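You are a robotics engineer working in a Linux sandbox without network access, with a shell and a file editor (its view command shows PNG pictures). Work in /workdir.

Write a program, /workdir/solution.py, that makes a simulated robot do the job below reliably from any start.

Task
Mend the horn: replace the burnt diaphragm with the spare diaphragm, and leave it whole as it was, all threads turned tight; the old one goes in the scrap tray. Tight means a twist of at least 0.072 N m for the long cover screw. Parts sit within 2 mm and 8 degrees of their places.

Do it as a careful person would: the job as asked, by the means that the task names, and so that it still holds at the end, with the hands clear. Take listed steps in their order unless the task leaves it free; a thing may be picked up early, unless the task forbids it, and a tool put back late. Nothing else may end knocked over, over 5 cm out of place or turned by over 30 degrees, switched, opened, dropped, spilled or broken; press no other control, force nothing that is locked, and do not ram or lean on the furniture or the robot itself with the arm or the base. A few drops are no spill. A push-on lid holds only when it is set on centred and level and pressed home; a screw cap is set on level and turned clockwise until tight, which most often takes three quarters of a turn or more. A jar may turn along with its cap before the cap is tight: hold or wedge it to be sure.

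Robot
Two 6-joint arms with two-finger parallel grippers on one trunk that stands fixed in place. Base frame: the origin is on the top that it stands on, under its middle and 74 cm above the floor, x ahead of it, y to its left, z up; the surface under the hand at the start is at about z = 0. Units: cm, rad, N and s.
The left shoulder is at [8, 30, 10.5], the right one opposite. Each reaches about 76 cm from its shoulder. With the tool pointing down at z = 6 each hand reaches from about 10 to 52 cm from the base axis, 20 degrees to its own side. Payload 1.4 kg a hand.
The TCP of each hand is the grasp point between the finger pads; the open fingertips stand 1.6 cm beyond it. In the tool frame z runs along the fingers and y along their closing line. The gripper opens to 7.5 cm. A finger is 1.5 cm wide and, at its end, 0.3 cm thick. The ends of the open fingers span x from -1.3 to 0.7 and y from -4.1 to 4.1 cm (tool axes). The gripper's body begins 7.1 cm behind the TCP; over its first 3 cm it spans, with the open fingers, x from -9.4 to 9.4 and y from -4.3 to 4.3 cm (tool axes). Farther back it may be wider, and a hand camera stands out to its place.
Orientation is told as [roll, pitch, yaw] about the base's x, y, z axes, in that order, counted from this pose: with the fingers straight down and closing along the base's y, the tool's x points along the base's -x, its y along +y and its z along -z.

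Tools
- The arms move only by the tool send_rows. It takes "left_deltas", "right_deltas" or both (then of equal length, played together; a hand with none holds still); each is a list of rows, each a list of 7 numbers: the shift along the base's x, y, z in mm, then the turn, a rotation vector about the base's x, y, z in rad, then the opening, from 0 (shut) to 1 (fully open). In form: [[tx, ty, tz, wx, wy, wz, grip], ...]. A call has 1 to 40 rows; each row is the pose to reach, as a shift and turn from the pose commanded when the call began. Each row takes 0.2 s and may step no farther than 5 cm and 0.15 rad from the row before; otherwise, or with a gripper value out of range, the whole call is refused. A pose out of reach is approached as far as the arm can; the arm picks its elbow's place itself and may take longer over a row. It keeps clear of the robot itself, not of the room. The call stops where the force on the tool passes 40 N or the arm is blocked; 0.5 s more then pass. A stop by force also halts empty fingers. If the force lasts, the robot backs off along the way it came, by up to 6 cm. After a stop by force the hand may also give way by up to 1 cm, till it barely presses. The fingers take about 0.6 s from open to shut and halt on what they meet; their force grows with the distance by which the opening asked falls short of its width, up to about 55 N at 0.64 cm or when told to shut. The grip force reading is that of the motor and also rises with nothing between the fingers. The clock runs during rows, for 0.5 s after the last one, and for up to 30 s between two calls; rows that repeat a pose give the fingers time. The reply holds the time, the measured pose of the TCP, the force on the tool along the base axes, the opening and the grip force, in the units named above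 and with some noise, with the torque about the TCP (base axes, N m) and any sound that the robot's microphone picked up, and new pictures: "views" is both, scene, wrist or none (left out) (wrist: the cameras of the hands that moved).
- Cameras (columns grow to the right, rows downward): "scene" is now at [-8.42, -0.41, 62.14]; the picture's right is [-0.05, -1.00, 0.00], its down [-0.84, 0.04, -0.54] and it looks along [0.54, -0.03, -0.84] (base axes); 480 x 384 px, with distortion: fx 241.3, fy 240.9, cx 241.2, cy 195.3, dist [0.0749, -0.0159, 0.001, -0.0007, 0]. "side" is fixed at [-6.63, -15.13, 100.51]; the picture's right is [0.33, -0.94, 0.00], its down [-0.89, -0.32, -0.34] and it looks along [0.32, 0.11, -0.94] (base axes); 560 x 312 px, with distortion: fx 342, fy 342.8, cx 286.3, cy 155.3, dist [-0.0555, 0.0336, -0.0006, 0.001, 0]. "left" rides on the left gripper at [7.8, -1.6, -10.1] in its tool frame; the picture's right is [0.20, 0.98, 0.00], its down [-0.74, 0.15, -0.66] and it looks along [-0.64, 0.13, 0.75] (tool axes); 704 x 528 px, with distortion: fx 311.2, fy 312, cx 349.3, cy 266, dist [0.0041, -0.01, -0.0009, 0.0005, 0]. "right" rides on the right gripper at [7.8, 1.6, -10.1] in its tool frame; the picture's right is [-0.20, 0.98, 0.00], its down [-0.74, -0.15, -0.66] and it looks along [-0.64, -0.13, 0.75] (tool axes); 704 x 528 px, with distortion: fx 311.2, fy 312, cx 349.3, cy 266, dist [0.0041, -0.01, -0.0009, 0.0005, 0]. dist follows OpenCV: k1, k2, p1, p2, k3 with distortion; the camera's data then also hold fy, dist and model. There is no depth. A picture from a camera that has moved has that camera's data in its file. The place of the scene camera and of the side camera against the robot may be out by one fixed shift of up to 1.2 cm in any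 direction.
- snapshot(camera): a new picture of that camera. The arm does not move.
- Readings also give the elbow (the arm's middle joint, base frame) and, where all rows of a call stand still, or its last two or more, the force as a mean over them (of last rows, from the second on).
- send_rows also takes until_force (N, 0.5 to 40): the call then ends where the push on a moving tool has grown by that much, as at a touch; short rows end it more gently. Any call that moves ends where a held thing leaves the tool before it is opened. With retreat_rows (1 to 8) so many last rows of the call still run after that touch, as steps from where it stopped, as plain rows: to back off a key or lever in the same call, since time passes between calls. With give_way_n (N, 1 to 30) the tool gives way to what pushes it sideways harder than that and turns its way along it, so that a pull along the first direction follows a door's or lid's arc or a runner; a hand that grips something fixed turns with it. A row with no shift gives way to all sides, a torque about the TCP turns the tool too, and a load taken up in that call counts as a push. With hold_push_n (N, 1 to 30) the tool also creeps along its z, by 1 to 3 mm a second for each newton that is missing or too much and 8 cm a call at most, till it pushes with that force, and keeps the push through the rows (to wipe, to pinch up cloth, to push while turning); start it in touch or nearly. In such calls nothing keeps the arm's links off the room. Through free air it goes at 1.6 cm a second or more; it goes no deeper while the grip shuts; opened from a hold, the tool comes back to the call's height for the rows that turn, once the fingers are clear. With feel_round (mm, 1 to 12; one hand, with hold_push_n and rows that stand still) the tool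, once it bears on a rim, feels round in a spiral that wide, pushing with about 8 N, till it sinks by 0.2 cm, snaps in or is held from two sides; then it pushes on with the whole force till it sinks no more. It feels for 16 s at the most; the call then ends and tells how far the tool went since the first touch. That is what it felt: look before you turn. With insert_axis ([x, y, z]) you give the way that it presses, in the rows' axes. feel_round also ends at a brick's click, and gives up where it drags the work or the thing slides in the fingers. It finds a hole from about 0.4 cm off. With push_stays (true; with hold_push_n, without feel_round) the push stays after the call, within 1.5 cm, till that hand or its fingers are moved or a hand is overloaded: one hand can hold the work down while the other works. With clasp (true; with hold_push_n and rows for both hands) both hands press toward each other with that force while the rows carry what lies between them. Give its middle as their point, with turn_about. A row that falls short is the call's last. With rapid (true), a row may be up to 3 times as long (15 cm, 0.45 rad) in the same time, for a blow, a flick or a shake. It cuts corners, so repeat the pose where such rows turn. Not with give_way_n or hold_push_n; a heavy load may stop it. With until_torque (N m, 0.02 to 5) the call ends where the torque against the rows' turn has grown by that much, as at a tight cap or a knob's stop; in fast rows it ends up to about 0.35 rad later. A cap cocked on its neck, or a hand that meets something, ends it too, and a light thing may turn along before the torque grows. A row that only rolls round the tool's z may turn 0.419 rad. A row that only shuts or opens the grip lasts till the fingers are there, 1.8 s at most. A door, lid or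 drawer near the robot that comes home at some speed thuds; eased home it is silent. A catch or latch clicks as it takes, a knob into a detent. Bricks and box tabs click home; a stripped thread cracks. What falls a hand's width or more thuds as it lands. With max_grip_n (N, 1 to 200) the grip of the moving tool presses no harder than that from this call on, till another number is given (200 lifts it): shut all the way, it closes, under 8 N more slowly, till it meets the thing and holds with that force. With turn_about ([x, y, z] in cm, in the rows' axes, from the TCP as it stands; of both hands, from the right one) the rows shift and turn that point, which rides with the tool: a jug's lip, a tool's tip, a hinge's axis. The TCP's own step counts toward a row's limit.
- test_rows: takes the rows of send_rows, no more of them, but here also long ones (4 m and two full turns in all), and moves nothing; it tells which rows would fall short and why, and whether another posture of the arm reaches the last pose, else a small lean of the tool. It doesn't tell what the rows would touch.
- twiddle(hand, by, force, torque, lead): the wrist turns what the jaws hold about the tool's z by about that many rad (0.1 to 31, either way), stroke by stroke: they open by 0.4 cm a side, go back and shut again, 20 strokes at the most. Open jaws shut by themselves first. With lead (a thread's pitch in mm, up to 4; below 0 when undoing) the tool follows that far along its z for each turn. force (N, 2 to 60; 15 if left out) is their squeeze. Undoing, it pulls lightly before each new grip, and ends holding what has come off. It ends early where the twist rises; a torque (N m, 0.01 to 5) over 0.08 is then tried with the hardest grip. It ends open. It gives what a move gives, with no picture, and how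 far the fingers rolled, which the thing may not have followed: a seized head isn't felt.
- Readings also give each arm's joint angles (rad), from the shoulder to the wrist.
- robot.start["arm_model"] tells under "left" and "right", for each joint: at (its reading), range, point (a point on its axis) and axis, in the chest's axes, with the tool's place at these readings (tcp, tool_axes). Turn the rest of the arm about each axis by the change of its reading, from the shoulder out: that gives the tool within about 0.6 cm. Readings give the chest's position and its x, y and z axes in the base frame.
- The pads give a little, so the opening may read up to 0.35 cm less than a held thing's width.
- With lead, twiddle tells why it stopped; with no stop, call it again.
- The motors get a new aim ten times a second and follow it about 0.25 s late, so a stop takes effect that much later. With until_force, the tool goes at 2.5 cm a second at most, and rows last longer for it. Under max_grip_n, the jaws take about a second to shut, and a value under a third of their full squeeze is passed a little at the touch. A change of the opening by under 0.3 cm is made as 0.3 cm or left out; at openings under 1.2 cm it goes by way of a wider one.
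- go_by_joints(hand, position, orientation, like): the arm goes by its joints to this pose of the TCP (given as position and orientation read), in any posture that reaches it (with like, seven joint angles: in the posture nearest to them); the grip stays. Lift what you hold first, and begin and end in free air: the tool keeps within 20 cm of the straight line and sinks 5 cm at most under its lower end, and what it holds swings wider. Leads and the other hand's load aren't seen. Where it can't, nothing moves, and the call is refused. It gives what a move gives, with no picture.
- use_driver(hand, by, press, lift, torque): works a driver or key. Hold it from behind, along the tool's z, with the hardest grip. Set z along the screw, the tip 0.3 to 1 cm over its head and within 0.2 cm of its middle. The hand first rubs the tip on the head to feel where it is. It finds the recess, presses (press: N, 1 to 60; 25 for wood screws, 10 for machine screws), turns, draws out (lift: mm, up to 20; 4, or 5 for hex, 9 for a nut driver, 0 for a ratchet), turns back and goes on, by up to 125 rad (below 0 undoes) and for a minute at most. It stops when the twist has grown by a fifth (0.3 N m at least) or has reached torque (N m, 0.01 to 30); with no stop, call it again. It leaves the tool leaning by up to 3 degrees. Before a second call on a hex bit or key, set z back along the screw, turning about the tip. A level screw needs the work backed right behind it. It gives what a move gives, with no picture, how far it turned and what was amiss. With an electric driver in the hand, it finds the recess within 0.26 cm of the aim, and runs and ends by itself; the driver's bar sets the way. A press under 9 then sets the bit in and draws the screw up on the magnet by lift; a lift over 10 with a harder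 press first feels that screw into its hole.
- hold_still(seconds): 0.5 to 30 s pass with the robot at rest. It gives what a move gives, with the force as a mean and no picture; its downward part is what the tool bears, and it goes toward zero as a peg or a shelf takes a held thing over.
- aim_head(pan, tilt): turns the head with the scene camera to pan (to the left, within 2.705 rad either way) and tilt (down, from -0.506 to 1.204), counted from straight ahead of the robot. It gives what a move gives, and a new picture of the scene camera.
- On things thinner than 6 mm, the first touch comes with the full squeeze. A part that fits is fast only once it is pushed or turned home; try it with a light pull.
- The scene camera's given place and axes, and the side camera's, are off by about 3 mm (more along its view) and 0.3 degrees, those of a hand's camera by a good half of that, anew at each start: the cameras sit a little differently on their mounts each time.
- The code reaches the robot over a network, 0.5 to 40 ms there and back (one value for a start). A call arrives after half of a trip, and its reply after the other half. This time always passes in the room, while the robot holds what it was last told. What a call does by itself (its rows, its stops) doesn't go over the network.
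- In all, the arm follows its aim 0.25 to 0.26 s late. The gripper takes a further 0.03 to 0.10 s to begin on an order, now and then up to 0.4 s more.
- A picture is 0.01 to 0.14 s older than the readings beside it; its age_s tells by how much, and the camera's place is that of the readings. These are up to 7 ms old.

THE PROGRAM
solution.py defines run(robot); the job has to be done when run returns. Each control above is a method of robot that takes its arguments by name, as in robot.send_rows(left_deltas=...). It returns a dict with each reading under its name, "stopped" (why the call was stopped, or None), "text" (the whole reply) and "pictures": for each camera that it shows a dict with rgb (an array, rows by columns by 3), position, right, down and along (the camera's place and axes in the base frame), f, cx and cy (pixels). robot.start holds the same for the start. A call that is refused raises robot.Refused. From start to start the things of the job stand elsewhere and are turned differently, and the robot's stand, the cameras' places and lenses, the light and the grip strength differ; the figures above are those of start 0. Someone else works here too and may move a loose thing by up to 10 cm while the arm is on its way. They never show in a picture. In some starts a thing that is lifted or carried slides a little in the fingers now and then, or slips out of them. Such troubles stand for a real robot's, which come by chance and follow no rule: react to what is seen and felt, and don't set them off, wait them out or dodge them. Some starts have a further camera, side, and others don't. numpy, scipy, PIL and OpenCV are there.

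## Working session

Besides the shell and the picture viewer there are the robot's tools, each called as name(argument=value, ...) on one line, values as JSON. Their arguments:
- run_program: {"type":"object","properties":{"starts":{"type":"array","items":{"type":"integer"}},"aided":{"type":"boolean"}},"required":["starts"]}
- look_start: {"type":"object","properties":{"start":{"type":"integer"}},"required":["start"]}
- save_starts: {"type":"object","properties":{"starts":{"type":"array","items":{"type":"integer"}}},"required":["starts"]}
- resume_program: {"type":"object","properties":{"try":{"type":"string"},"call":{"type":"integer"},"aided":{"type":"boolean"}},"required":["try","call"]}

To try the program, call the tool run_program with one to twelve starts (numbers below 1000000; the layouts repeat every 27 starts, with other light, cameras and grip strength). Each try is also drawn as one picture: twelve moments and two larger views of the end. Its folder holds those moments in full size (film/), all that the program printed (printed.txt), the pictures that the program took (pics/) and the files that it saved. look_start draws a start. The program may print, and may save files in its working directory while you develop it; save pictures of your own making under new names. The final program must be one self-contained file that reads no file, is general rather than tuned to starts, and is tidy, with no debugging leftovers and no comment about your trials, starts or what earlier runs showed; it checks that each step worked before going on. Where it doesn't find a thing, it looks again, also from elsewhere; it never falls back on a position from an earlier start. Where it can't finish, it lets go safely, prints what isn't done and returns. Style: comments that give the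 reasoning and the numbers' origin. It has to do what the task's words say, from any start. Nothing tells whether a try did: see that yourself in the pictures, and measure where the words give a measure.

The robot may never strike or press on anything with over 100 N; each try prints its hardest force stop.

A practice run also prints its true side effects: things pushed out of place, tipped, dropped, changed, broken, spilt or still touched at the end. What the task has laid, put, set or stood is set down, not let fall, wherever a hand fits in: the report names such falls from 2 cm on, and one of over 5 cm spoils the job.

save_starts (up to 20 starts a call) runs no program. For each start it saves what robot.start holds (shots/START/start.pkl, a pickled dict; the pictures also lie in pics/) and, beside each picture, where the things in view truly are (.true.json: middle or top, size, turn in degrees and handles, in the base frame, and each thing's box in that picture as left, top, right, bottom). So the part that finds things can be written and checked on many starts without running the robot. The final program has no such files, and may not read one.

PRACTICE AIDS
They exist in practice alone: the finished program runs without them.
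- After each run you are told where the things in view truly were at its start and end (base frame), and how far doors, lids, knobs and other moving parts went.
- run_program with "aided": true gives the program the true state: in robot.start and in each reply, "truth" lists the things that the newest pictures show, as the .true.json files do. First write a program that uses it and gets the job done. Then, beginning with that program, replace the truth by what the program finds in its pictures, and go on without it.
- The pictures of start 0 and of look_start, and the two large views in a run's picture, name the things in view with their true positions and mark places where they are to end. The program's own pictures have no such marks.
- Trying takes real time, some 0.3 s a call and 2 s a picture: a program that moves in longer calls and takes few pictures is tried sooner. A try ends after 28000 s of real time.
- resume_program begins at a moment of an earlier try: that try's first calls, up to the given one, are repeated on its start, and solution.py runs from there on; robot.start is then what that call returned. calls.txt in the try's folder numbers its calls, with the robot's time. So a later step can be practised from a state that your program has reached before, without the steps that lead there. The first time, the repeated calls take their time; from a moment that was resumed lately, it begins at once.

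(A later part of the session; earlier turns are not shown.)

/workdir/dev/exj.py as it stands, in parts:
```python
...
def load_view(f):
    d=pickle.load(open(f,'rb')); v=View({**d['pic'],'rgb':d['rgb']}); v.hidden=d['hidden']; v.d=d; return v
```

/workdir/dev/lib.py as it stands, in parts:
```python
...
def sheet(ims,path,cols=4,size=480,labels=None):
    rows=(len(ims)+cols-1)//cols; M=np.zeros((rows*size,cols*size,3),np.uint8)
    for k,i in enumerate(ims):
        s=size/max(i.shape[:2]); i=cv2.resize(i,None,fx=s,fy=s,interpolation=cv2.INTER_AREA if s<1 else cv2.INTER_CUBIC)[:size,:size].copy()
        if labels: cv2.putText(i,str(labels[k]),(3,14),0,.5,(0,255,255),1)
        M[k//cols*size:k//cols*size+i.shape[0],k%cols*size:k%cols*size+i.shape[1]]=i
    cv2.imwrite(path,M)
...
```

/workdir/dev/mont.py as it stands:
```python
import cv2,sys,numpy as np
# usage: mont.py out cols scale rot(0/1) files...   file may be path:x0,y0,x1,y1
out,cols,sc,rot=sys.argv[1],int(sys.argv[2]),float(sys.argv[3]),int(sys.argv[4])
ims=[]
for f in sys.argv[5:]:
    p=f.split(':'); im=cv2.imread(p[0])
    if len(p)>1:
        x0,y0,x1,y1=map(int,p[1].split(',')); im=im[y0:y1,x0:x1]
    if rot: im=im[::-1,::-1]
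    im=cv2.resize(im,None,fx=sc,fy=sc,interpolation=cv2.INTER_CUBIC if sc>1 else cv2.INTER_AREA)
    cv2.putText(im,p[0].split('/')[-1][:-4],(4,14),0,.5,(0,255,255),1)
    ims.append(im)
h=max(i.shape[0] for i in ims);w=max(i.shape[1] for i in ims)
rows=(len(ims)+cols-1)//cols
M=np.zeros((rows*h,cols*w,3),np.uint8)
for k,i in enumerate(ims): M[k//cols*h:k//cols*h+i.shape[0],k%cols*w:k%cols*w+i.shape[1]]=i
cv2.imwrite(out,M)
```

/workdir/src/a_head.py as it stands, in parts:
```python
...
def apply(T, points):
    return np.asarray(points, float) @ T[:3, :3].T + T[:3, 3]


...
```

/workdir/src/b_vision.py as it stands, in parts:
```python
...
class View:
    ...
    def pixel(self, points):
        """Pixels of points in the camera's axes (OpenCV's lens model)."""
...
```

View /workdir/v/a.png

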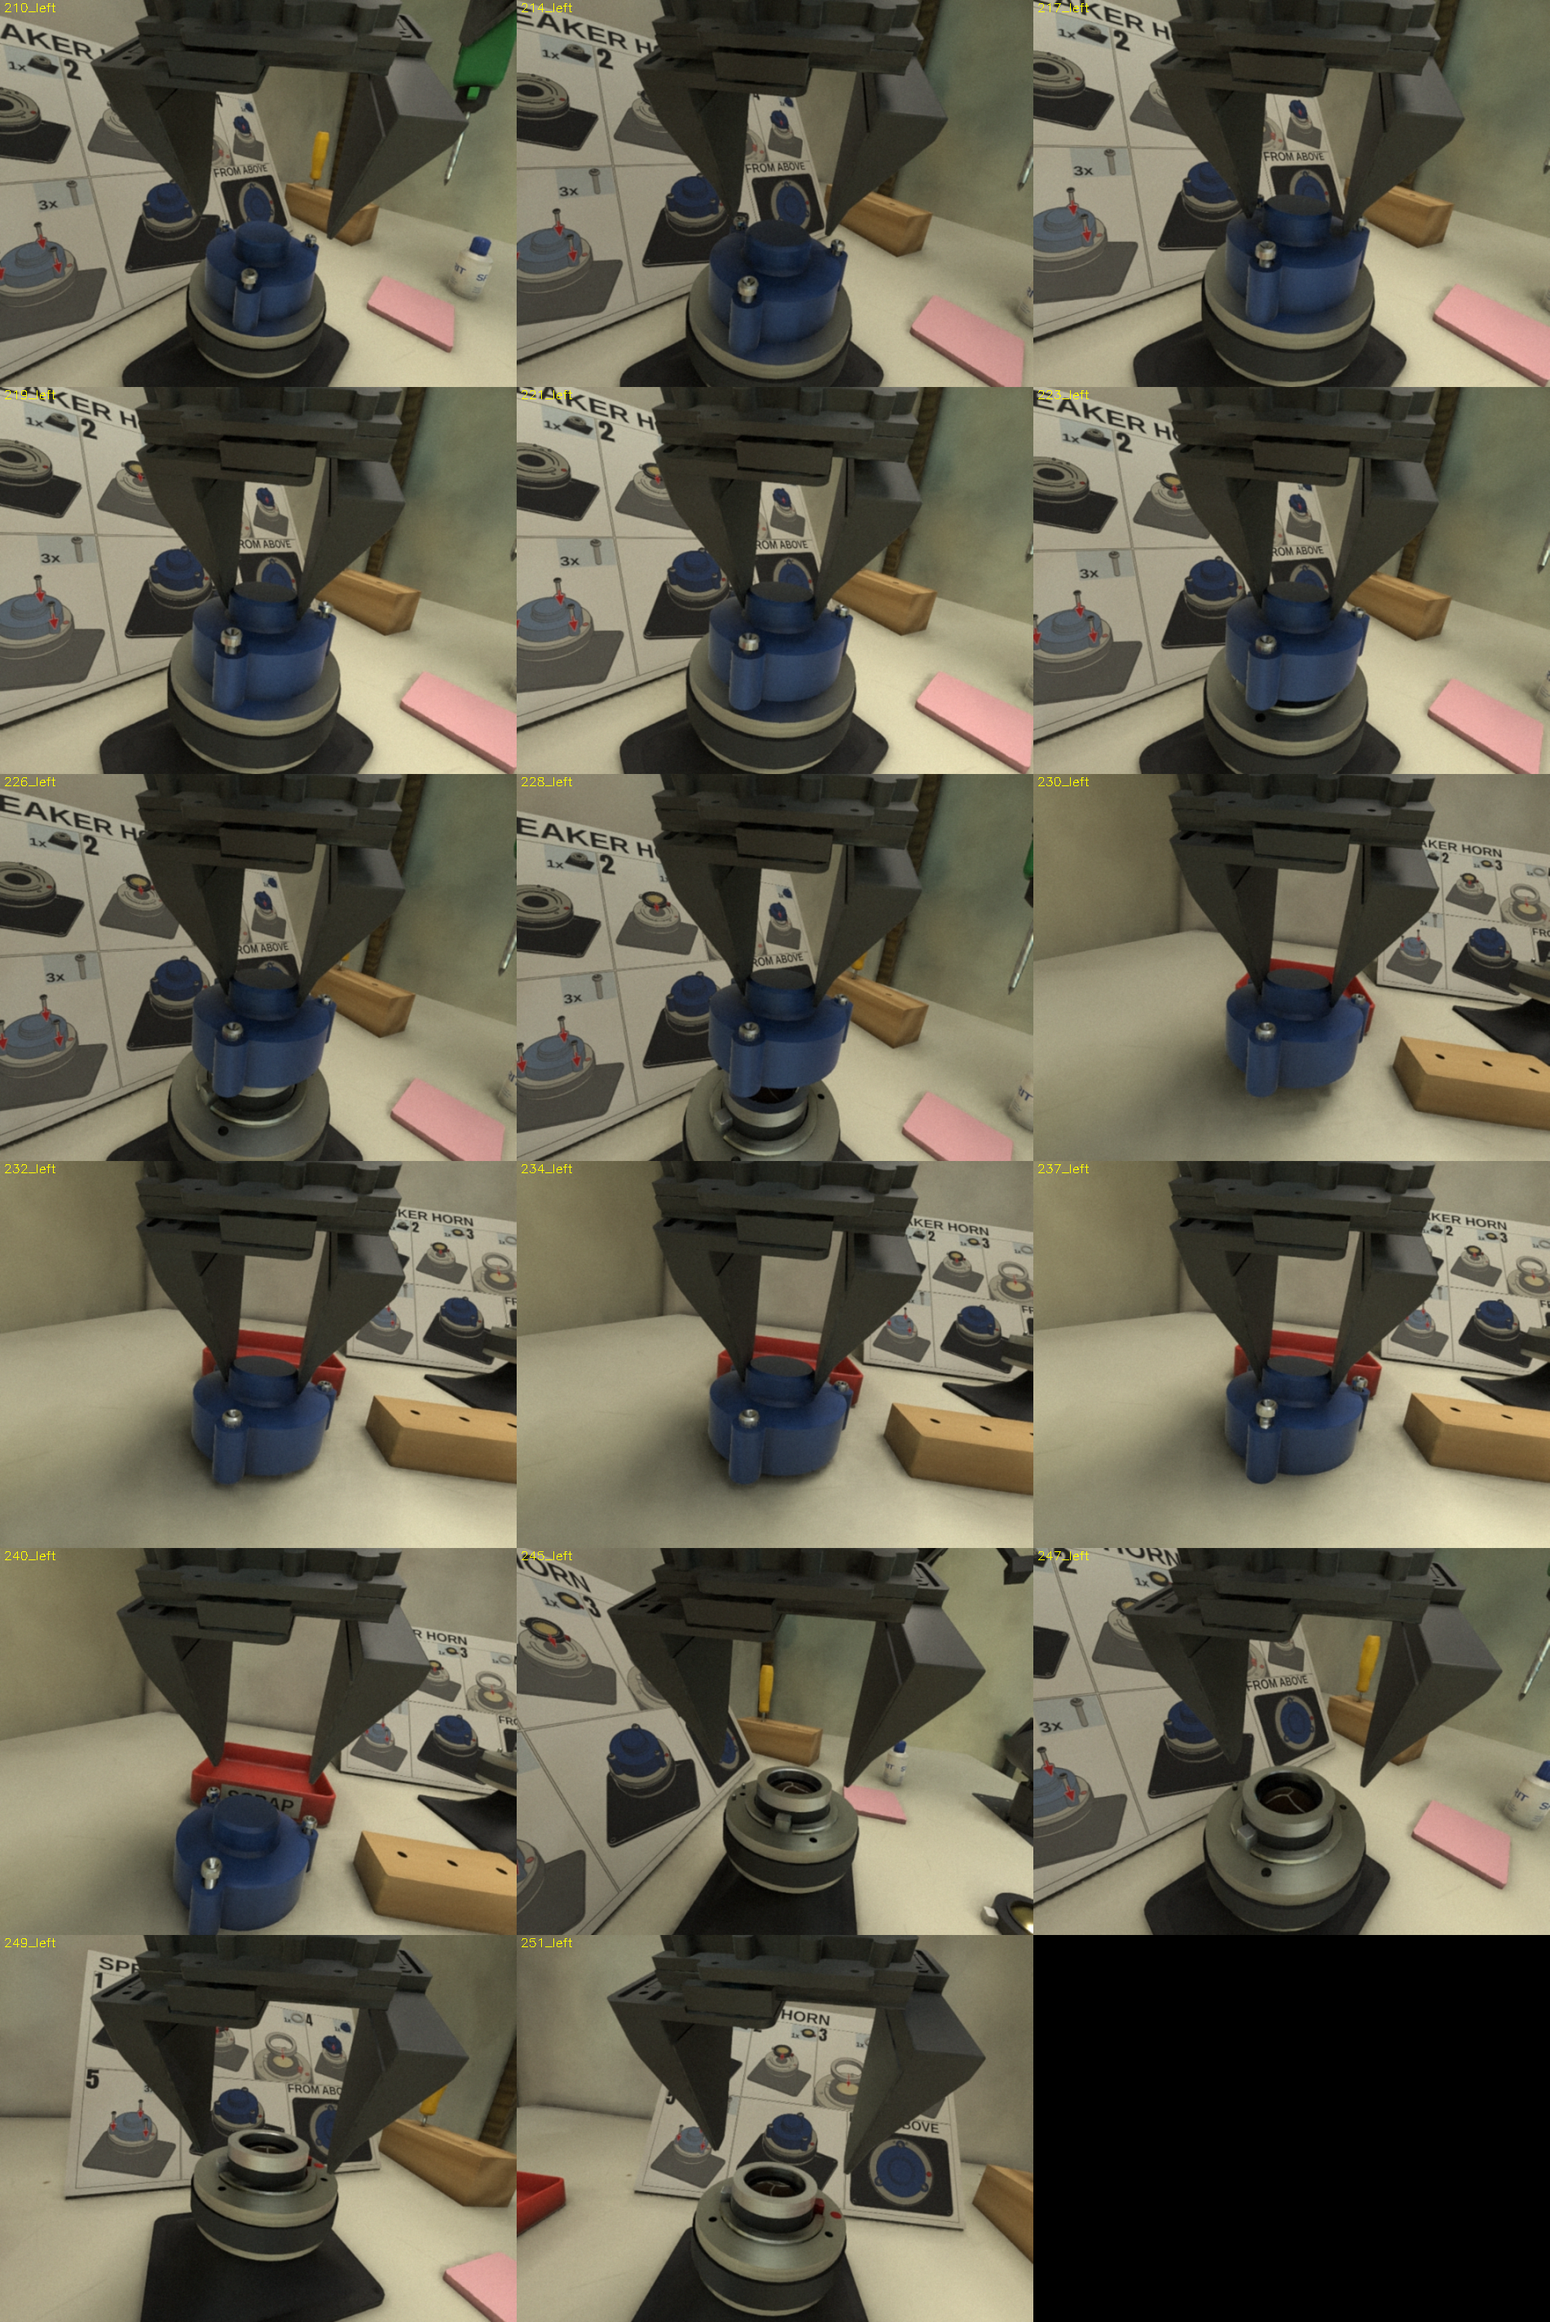

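```bash
cd /workdir; cat dev/t13.py; python3 dev/t13.py runs/018_start0/sends.jsonl | cut -c1-220; ls runs/*/sends.jsonl
```

```text
import json,numpy as np,sys
np.set_printoptions(suppress=True,precision=0,linewidth=200)
for l in open(sys.argv[1]):
    d=json.loads(l); A=np.array([d['a0']]+d['aims']); q=np.array(d['q']); q0=np.array(d['q0'])
    f=lambda x:' '.join('%5.0f'%v for v in x*1e3)
    print(d['side'][0],'%6.1f'%d['t'],int(d['free']),'n%2d'%len(d['aims']),'| moved',f(q-q0),'| last',f(A[-1]-A[-2]),'| aim-q',f(A[-1]-q-d['strain']),'| q',(q[1:4]*100))
l  188.1 1 n10 | moved  -145   -99   213  -270  -566  -965 | last   -15    11   -16    15   -60   -93 | aim-q    -4    15   -18    15    -8    -8 | q [ 51. 123.  78.]
l  189.0 1 n 1 | moved    -0    13   -14     4     6    -2 | last     0    12   -10     0    12     0 | aim-q    -4    13   -14    11    -2    -5 | q [ 53. 122.  79.]
l  190.0 1 n 1 | moved    -1     4   -17    20    -8    -2 | last     0     0   -13    15   -10     0 | aim-q    -3    10   -10     5    -4    -3 | q [ 53. 120.  81.]
l  191.9 0 n 7 | moved     1    32    -1     7     0    -0 | last     0     4     0     0     0     0 | aim-q    -1    13    -3    -5    -2     0 | q [ 56. 120.  81.]
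l  194.6 0 n 3 | moved    -0     3    -0    -4    -2    -0 | last     0     0     0     0     0     0 | aim-q    -0    10    -3    -1    -0     1 | q [ 57. 120.  81.]
l  196.6 0 n 7 | moved     1   -24     2     4    -0    -1 | last     0    -4     0     0     0     0 | aim-q    -0   -14    -6    -1    -2     1 | q [ 54. 120.  81.]
l  197.7 1 n 2 | moved     3     9  -119   108    -0     1 | last     0     9   -64    55     0     0 | aim-q    -3    20   -18    10    -1    -0 | q [ 55. 108.  92.]
l  200.6 1 n11 | moved  -154  -378   978  -579   189   307 | last     0    34    60   -95     0     0 | aim-q    -3    11    13   -23     2    -2 | q [ 17. 206.  34.]
l  202.5 0 n 6 | moved     3    39     5   -16     1     1 | last     0     6     0     0     0     0 | aim-q    -5    23    -2    -1    -3    -4 | q [ 21. 206.  33.]
l  204.0 0 n 3 | moved     2     4    -3     1    -7     1 | last     0     0     0     0     0     0 | aim-q    -7    19     1    -2     4    -6 | q [ 22. 206.  33.]
l  206.3 0 n 9 | moved    -1   -39    -1    -3    -1    -0 | last     0    -6     0     0     0     0 | aim-q    -2   -12    -0    -4     0    -3 | q [ 18. 206.  33.]
l  207.9 1 n 5 | moved     1   -85  -328   422    -1    -1 | last     0    -3   -83    87     0     0 | aim-q    -3     1   -29    14     1    -2 | q [  9. 173.  75.]
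l  210.3 1 n 9 | moved    59   444  -538   163  -426  -740 | last     6    67   -99    56   -44   -88 | aim-q     4    15   -13     6   -10    -5 | q [ 54. 119.  91.]
l  212.2 1 n 6 | moved   108   213  -399   212   318   525 | last    16    60  -114    71    50    85 | aim-q     6    25   -36    23     6     7 | q [ 75.  79. 112.]
l  214.8 1 n 9 | moved   125  -111   202   -64   494   873 | last    14    10   -17    35    52   106 | aim-q     3    12   -12    14     7     6 | q [ 64.  99. 106.]
l  217.7 1 n11 | moved  -161   -96   206  -251  -622 -1063 | last   -15    13   -21    23   -60   -94 | aim-q    -4    14   -14     8   -11    -6 | q [ 54. 120.  81.]
l  218.6 1 n 1 | moved     0    -1    -8     8     0     1 | last     0    -9     7    -4     3     0 | aim-q    -4     6     2    -3    -9    -7 | q [ 54. 119.  82.]
l  220.9 0 n 9 | moved     3    53     3    -5     0     0 | last     0     5     0     0     0     0 | aim-q    -3    16    -8     7    -5    -2 | q [ 60. 120.  81.]
l  222.5 0 n 3 | moved    -1    -0    -0     0    -2    -0 | last     0     0     0     0     0     0 | aim-q    -2    16    -8     7    -3    -2 | q [ 60. 120.  81.]
l  224.4 0 n 7 | moved     1    -3     0    -0     1     0 | last     0    -4     0     0     0     0 | aim-q    -1   -22    -5     3    -6    -2 | q [ 59. 120.  81.]
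l  225.6 1 n 2 | moved    -0    47   -88    82     1    -0 | last     0     6   -59    54     0     0 | aim-q    -1   -10   -41    32    -7    -2 | q [ 64. 111.  89.]
l  228.1 1 n17 | moved   -83  -236   314  -101    49    99 | last     0    35    64  -100     0     0 | aim-q  -443  -375   787  -448    91   141 | q [ 40. 142.  79.]
l  236.1 0 n37 | moved     4   107   -55    54    -5     1 | last     0     6     0     0     0     0 | aim-q    -4   109    38   -40    -1    -3 | q [ 51. 137.  85.]
l  237.8 0 n 3 | moved   -29     6    -2   -46    46    -4 | last     0     0     0     0     0     0 | aim-q    25   103    40     6   -47     2 | q [ 51. 137.  80.]
runs/018_start0/sends.jsonl
```

```bash
cd /workdir; cat > dev/t15.py <<'E'
from exj import *
ims=[]
for a in sys.argv[2:]:
    f,n=a.split(':'); v=load_view(f); T=v.d['poses'][n]; c=v.pixel(apply(T,[[0,0,9 if n=='horn' else .5]]))[0].astype(int); r=int(5.5*311/apply(T,[0,0,9 if n=='horn' else .5])[2])
    im=np.pad(v.rgb[:,:,::-1],((300,300),(300,300),(0,0)))[c[1]+300-r:c[1]+300+r,c[0]+300-r:c[0]+300+r][::-1,::-1]
    ims.append(np.clip(im*1.3,0,255).astype(np.uint8))
sheet(ims,'v/a.png',cols=int(sys.argv[1]),size=500,labels=[a[-18:] for a in sys.argv[2:]])
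E
R=runs/018_start0; python3 dev/t15.py 3 $R/view01.pkl:horn $R/view02.pkl:ring $R/view03.pkl:ring $R/view04.pkl:ring $R/view05.pkl:ring $R/view06.pkl:ring $R/view08.pkl:horn $R/view09.pkl:horn $R/view11.pkl:horn
```

```text
(no output)
```

View /workdir/v/a.png

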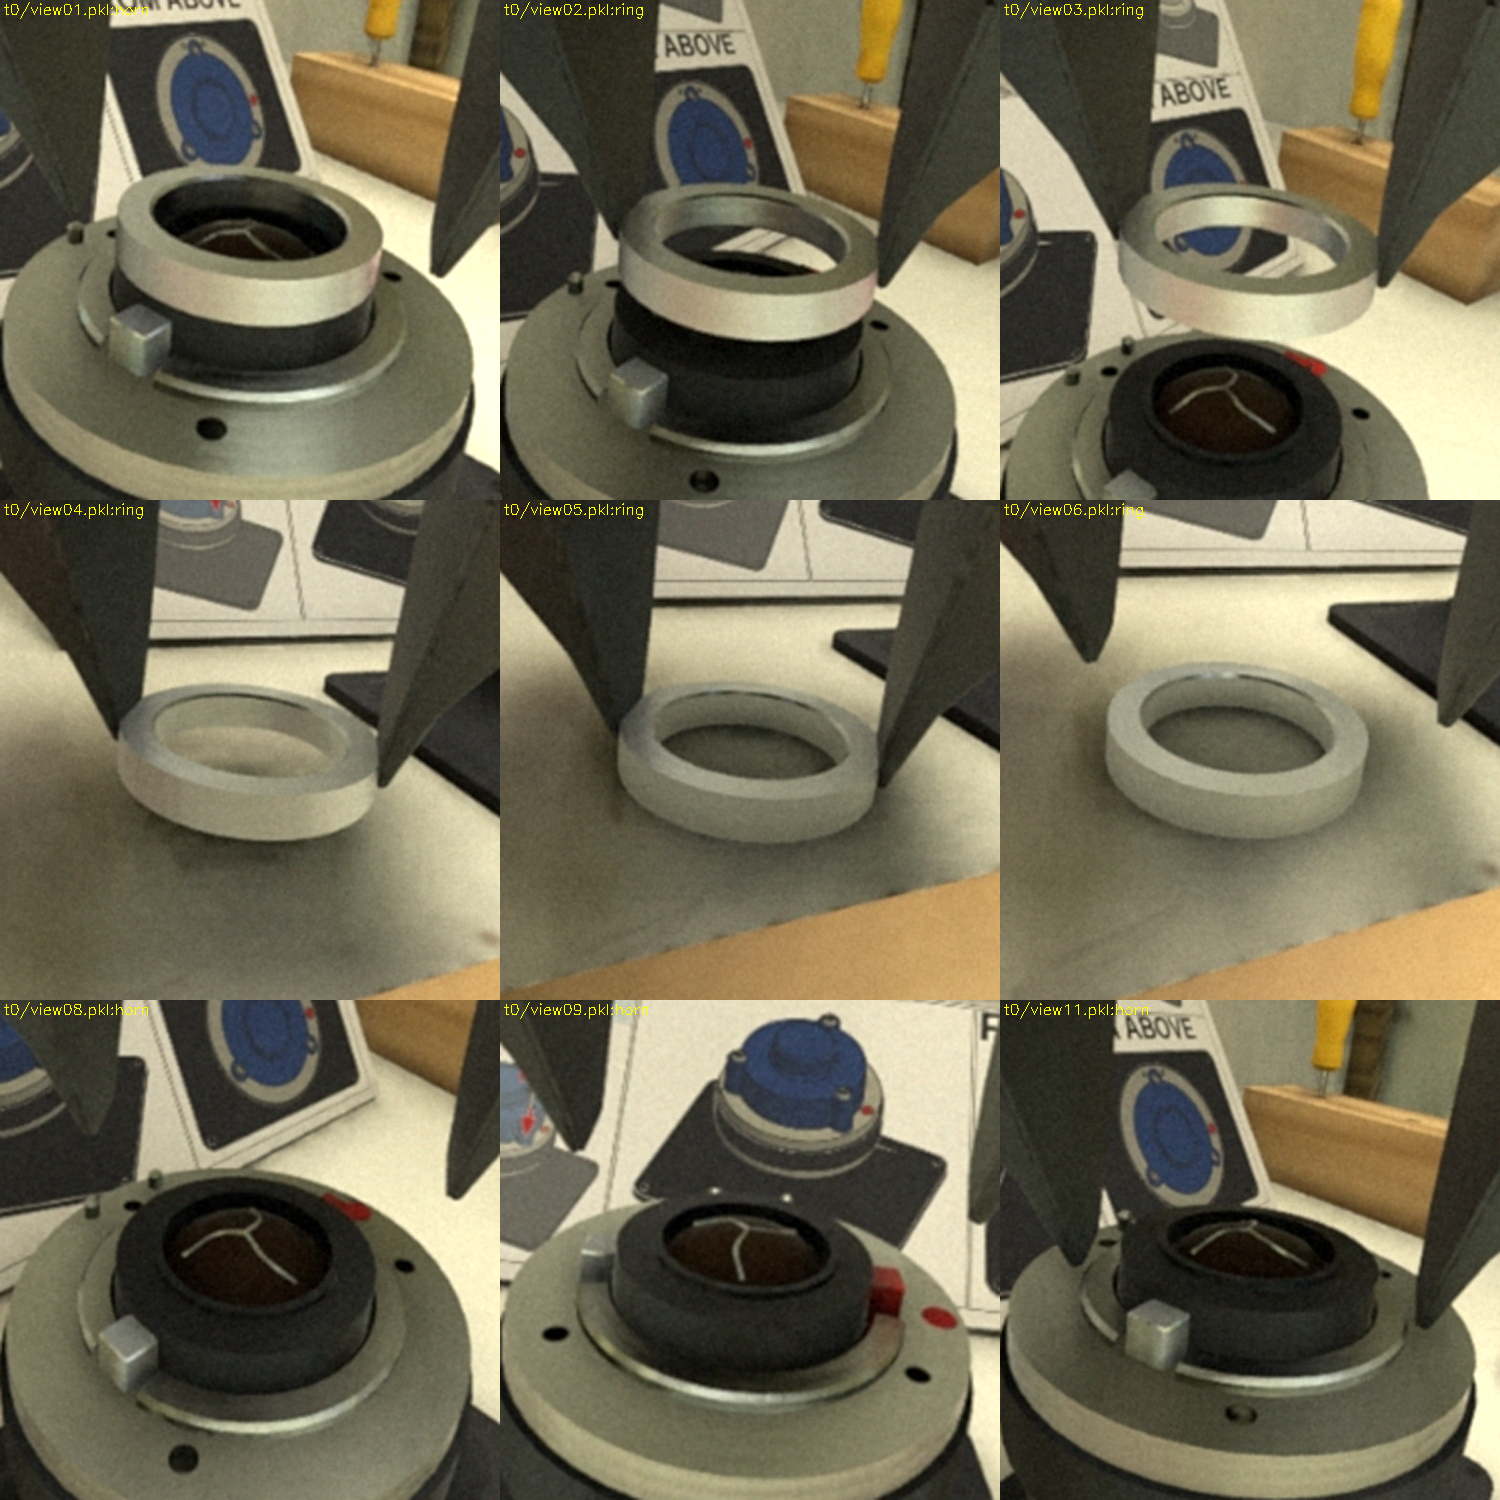

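```bash
cd /workdir; python3 dev/mont.py v/a.png 6 0.66 0 $(for i in $(seq 0 23); do echo shots/$i/pics/000_scene.png; done)
```

```text
(no output)
```

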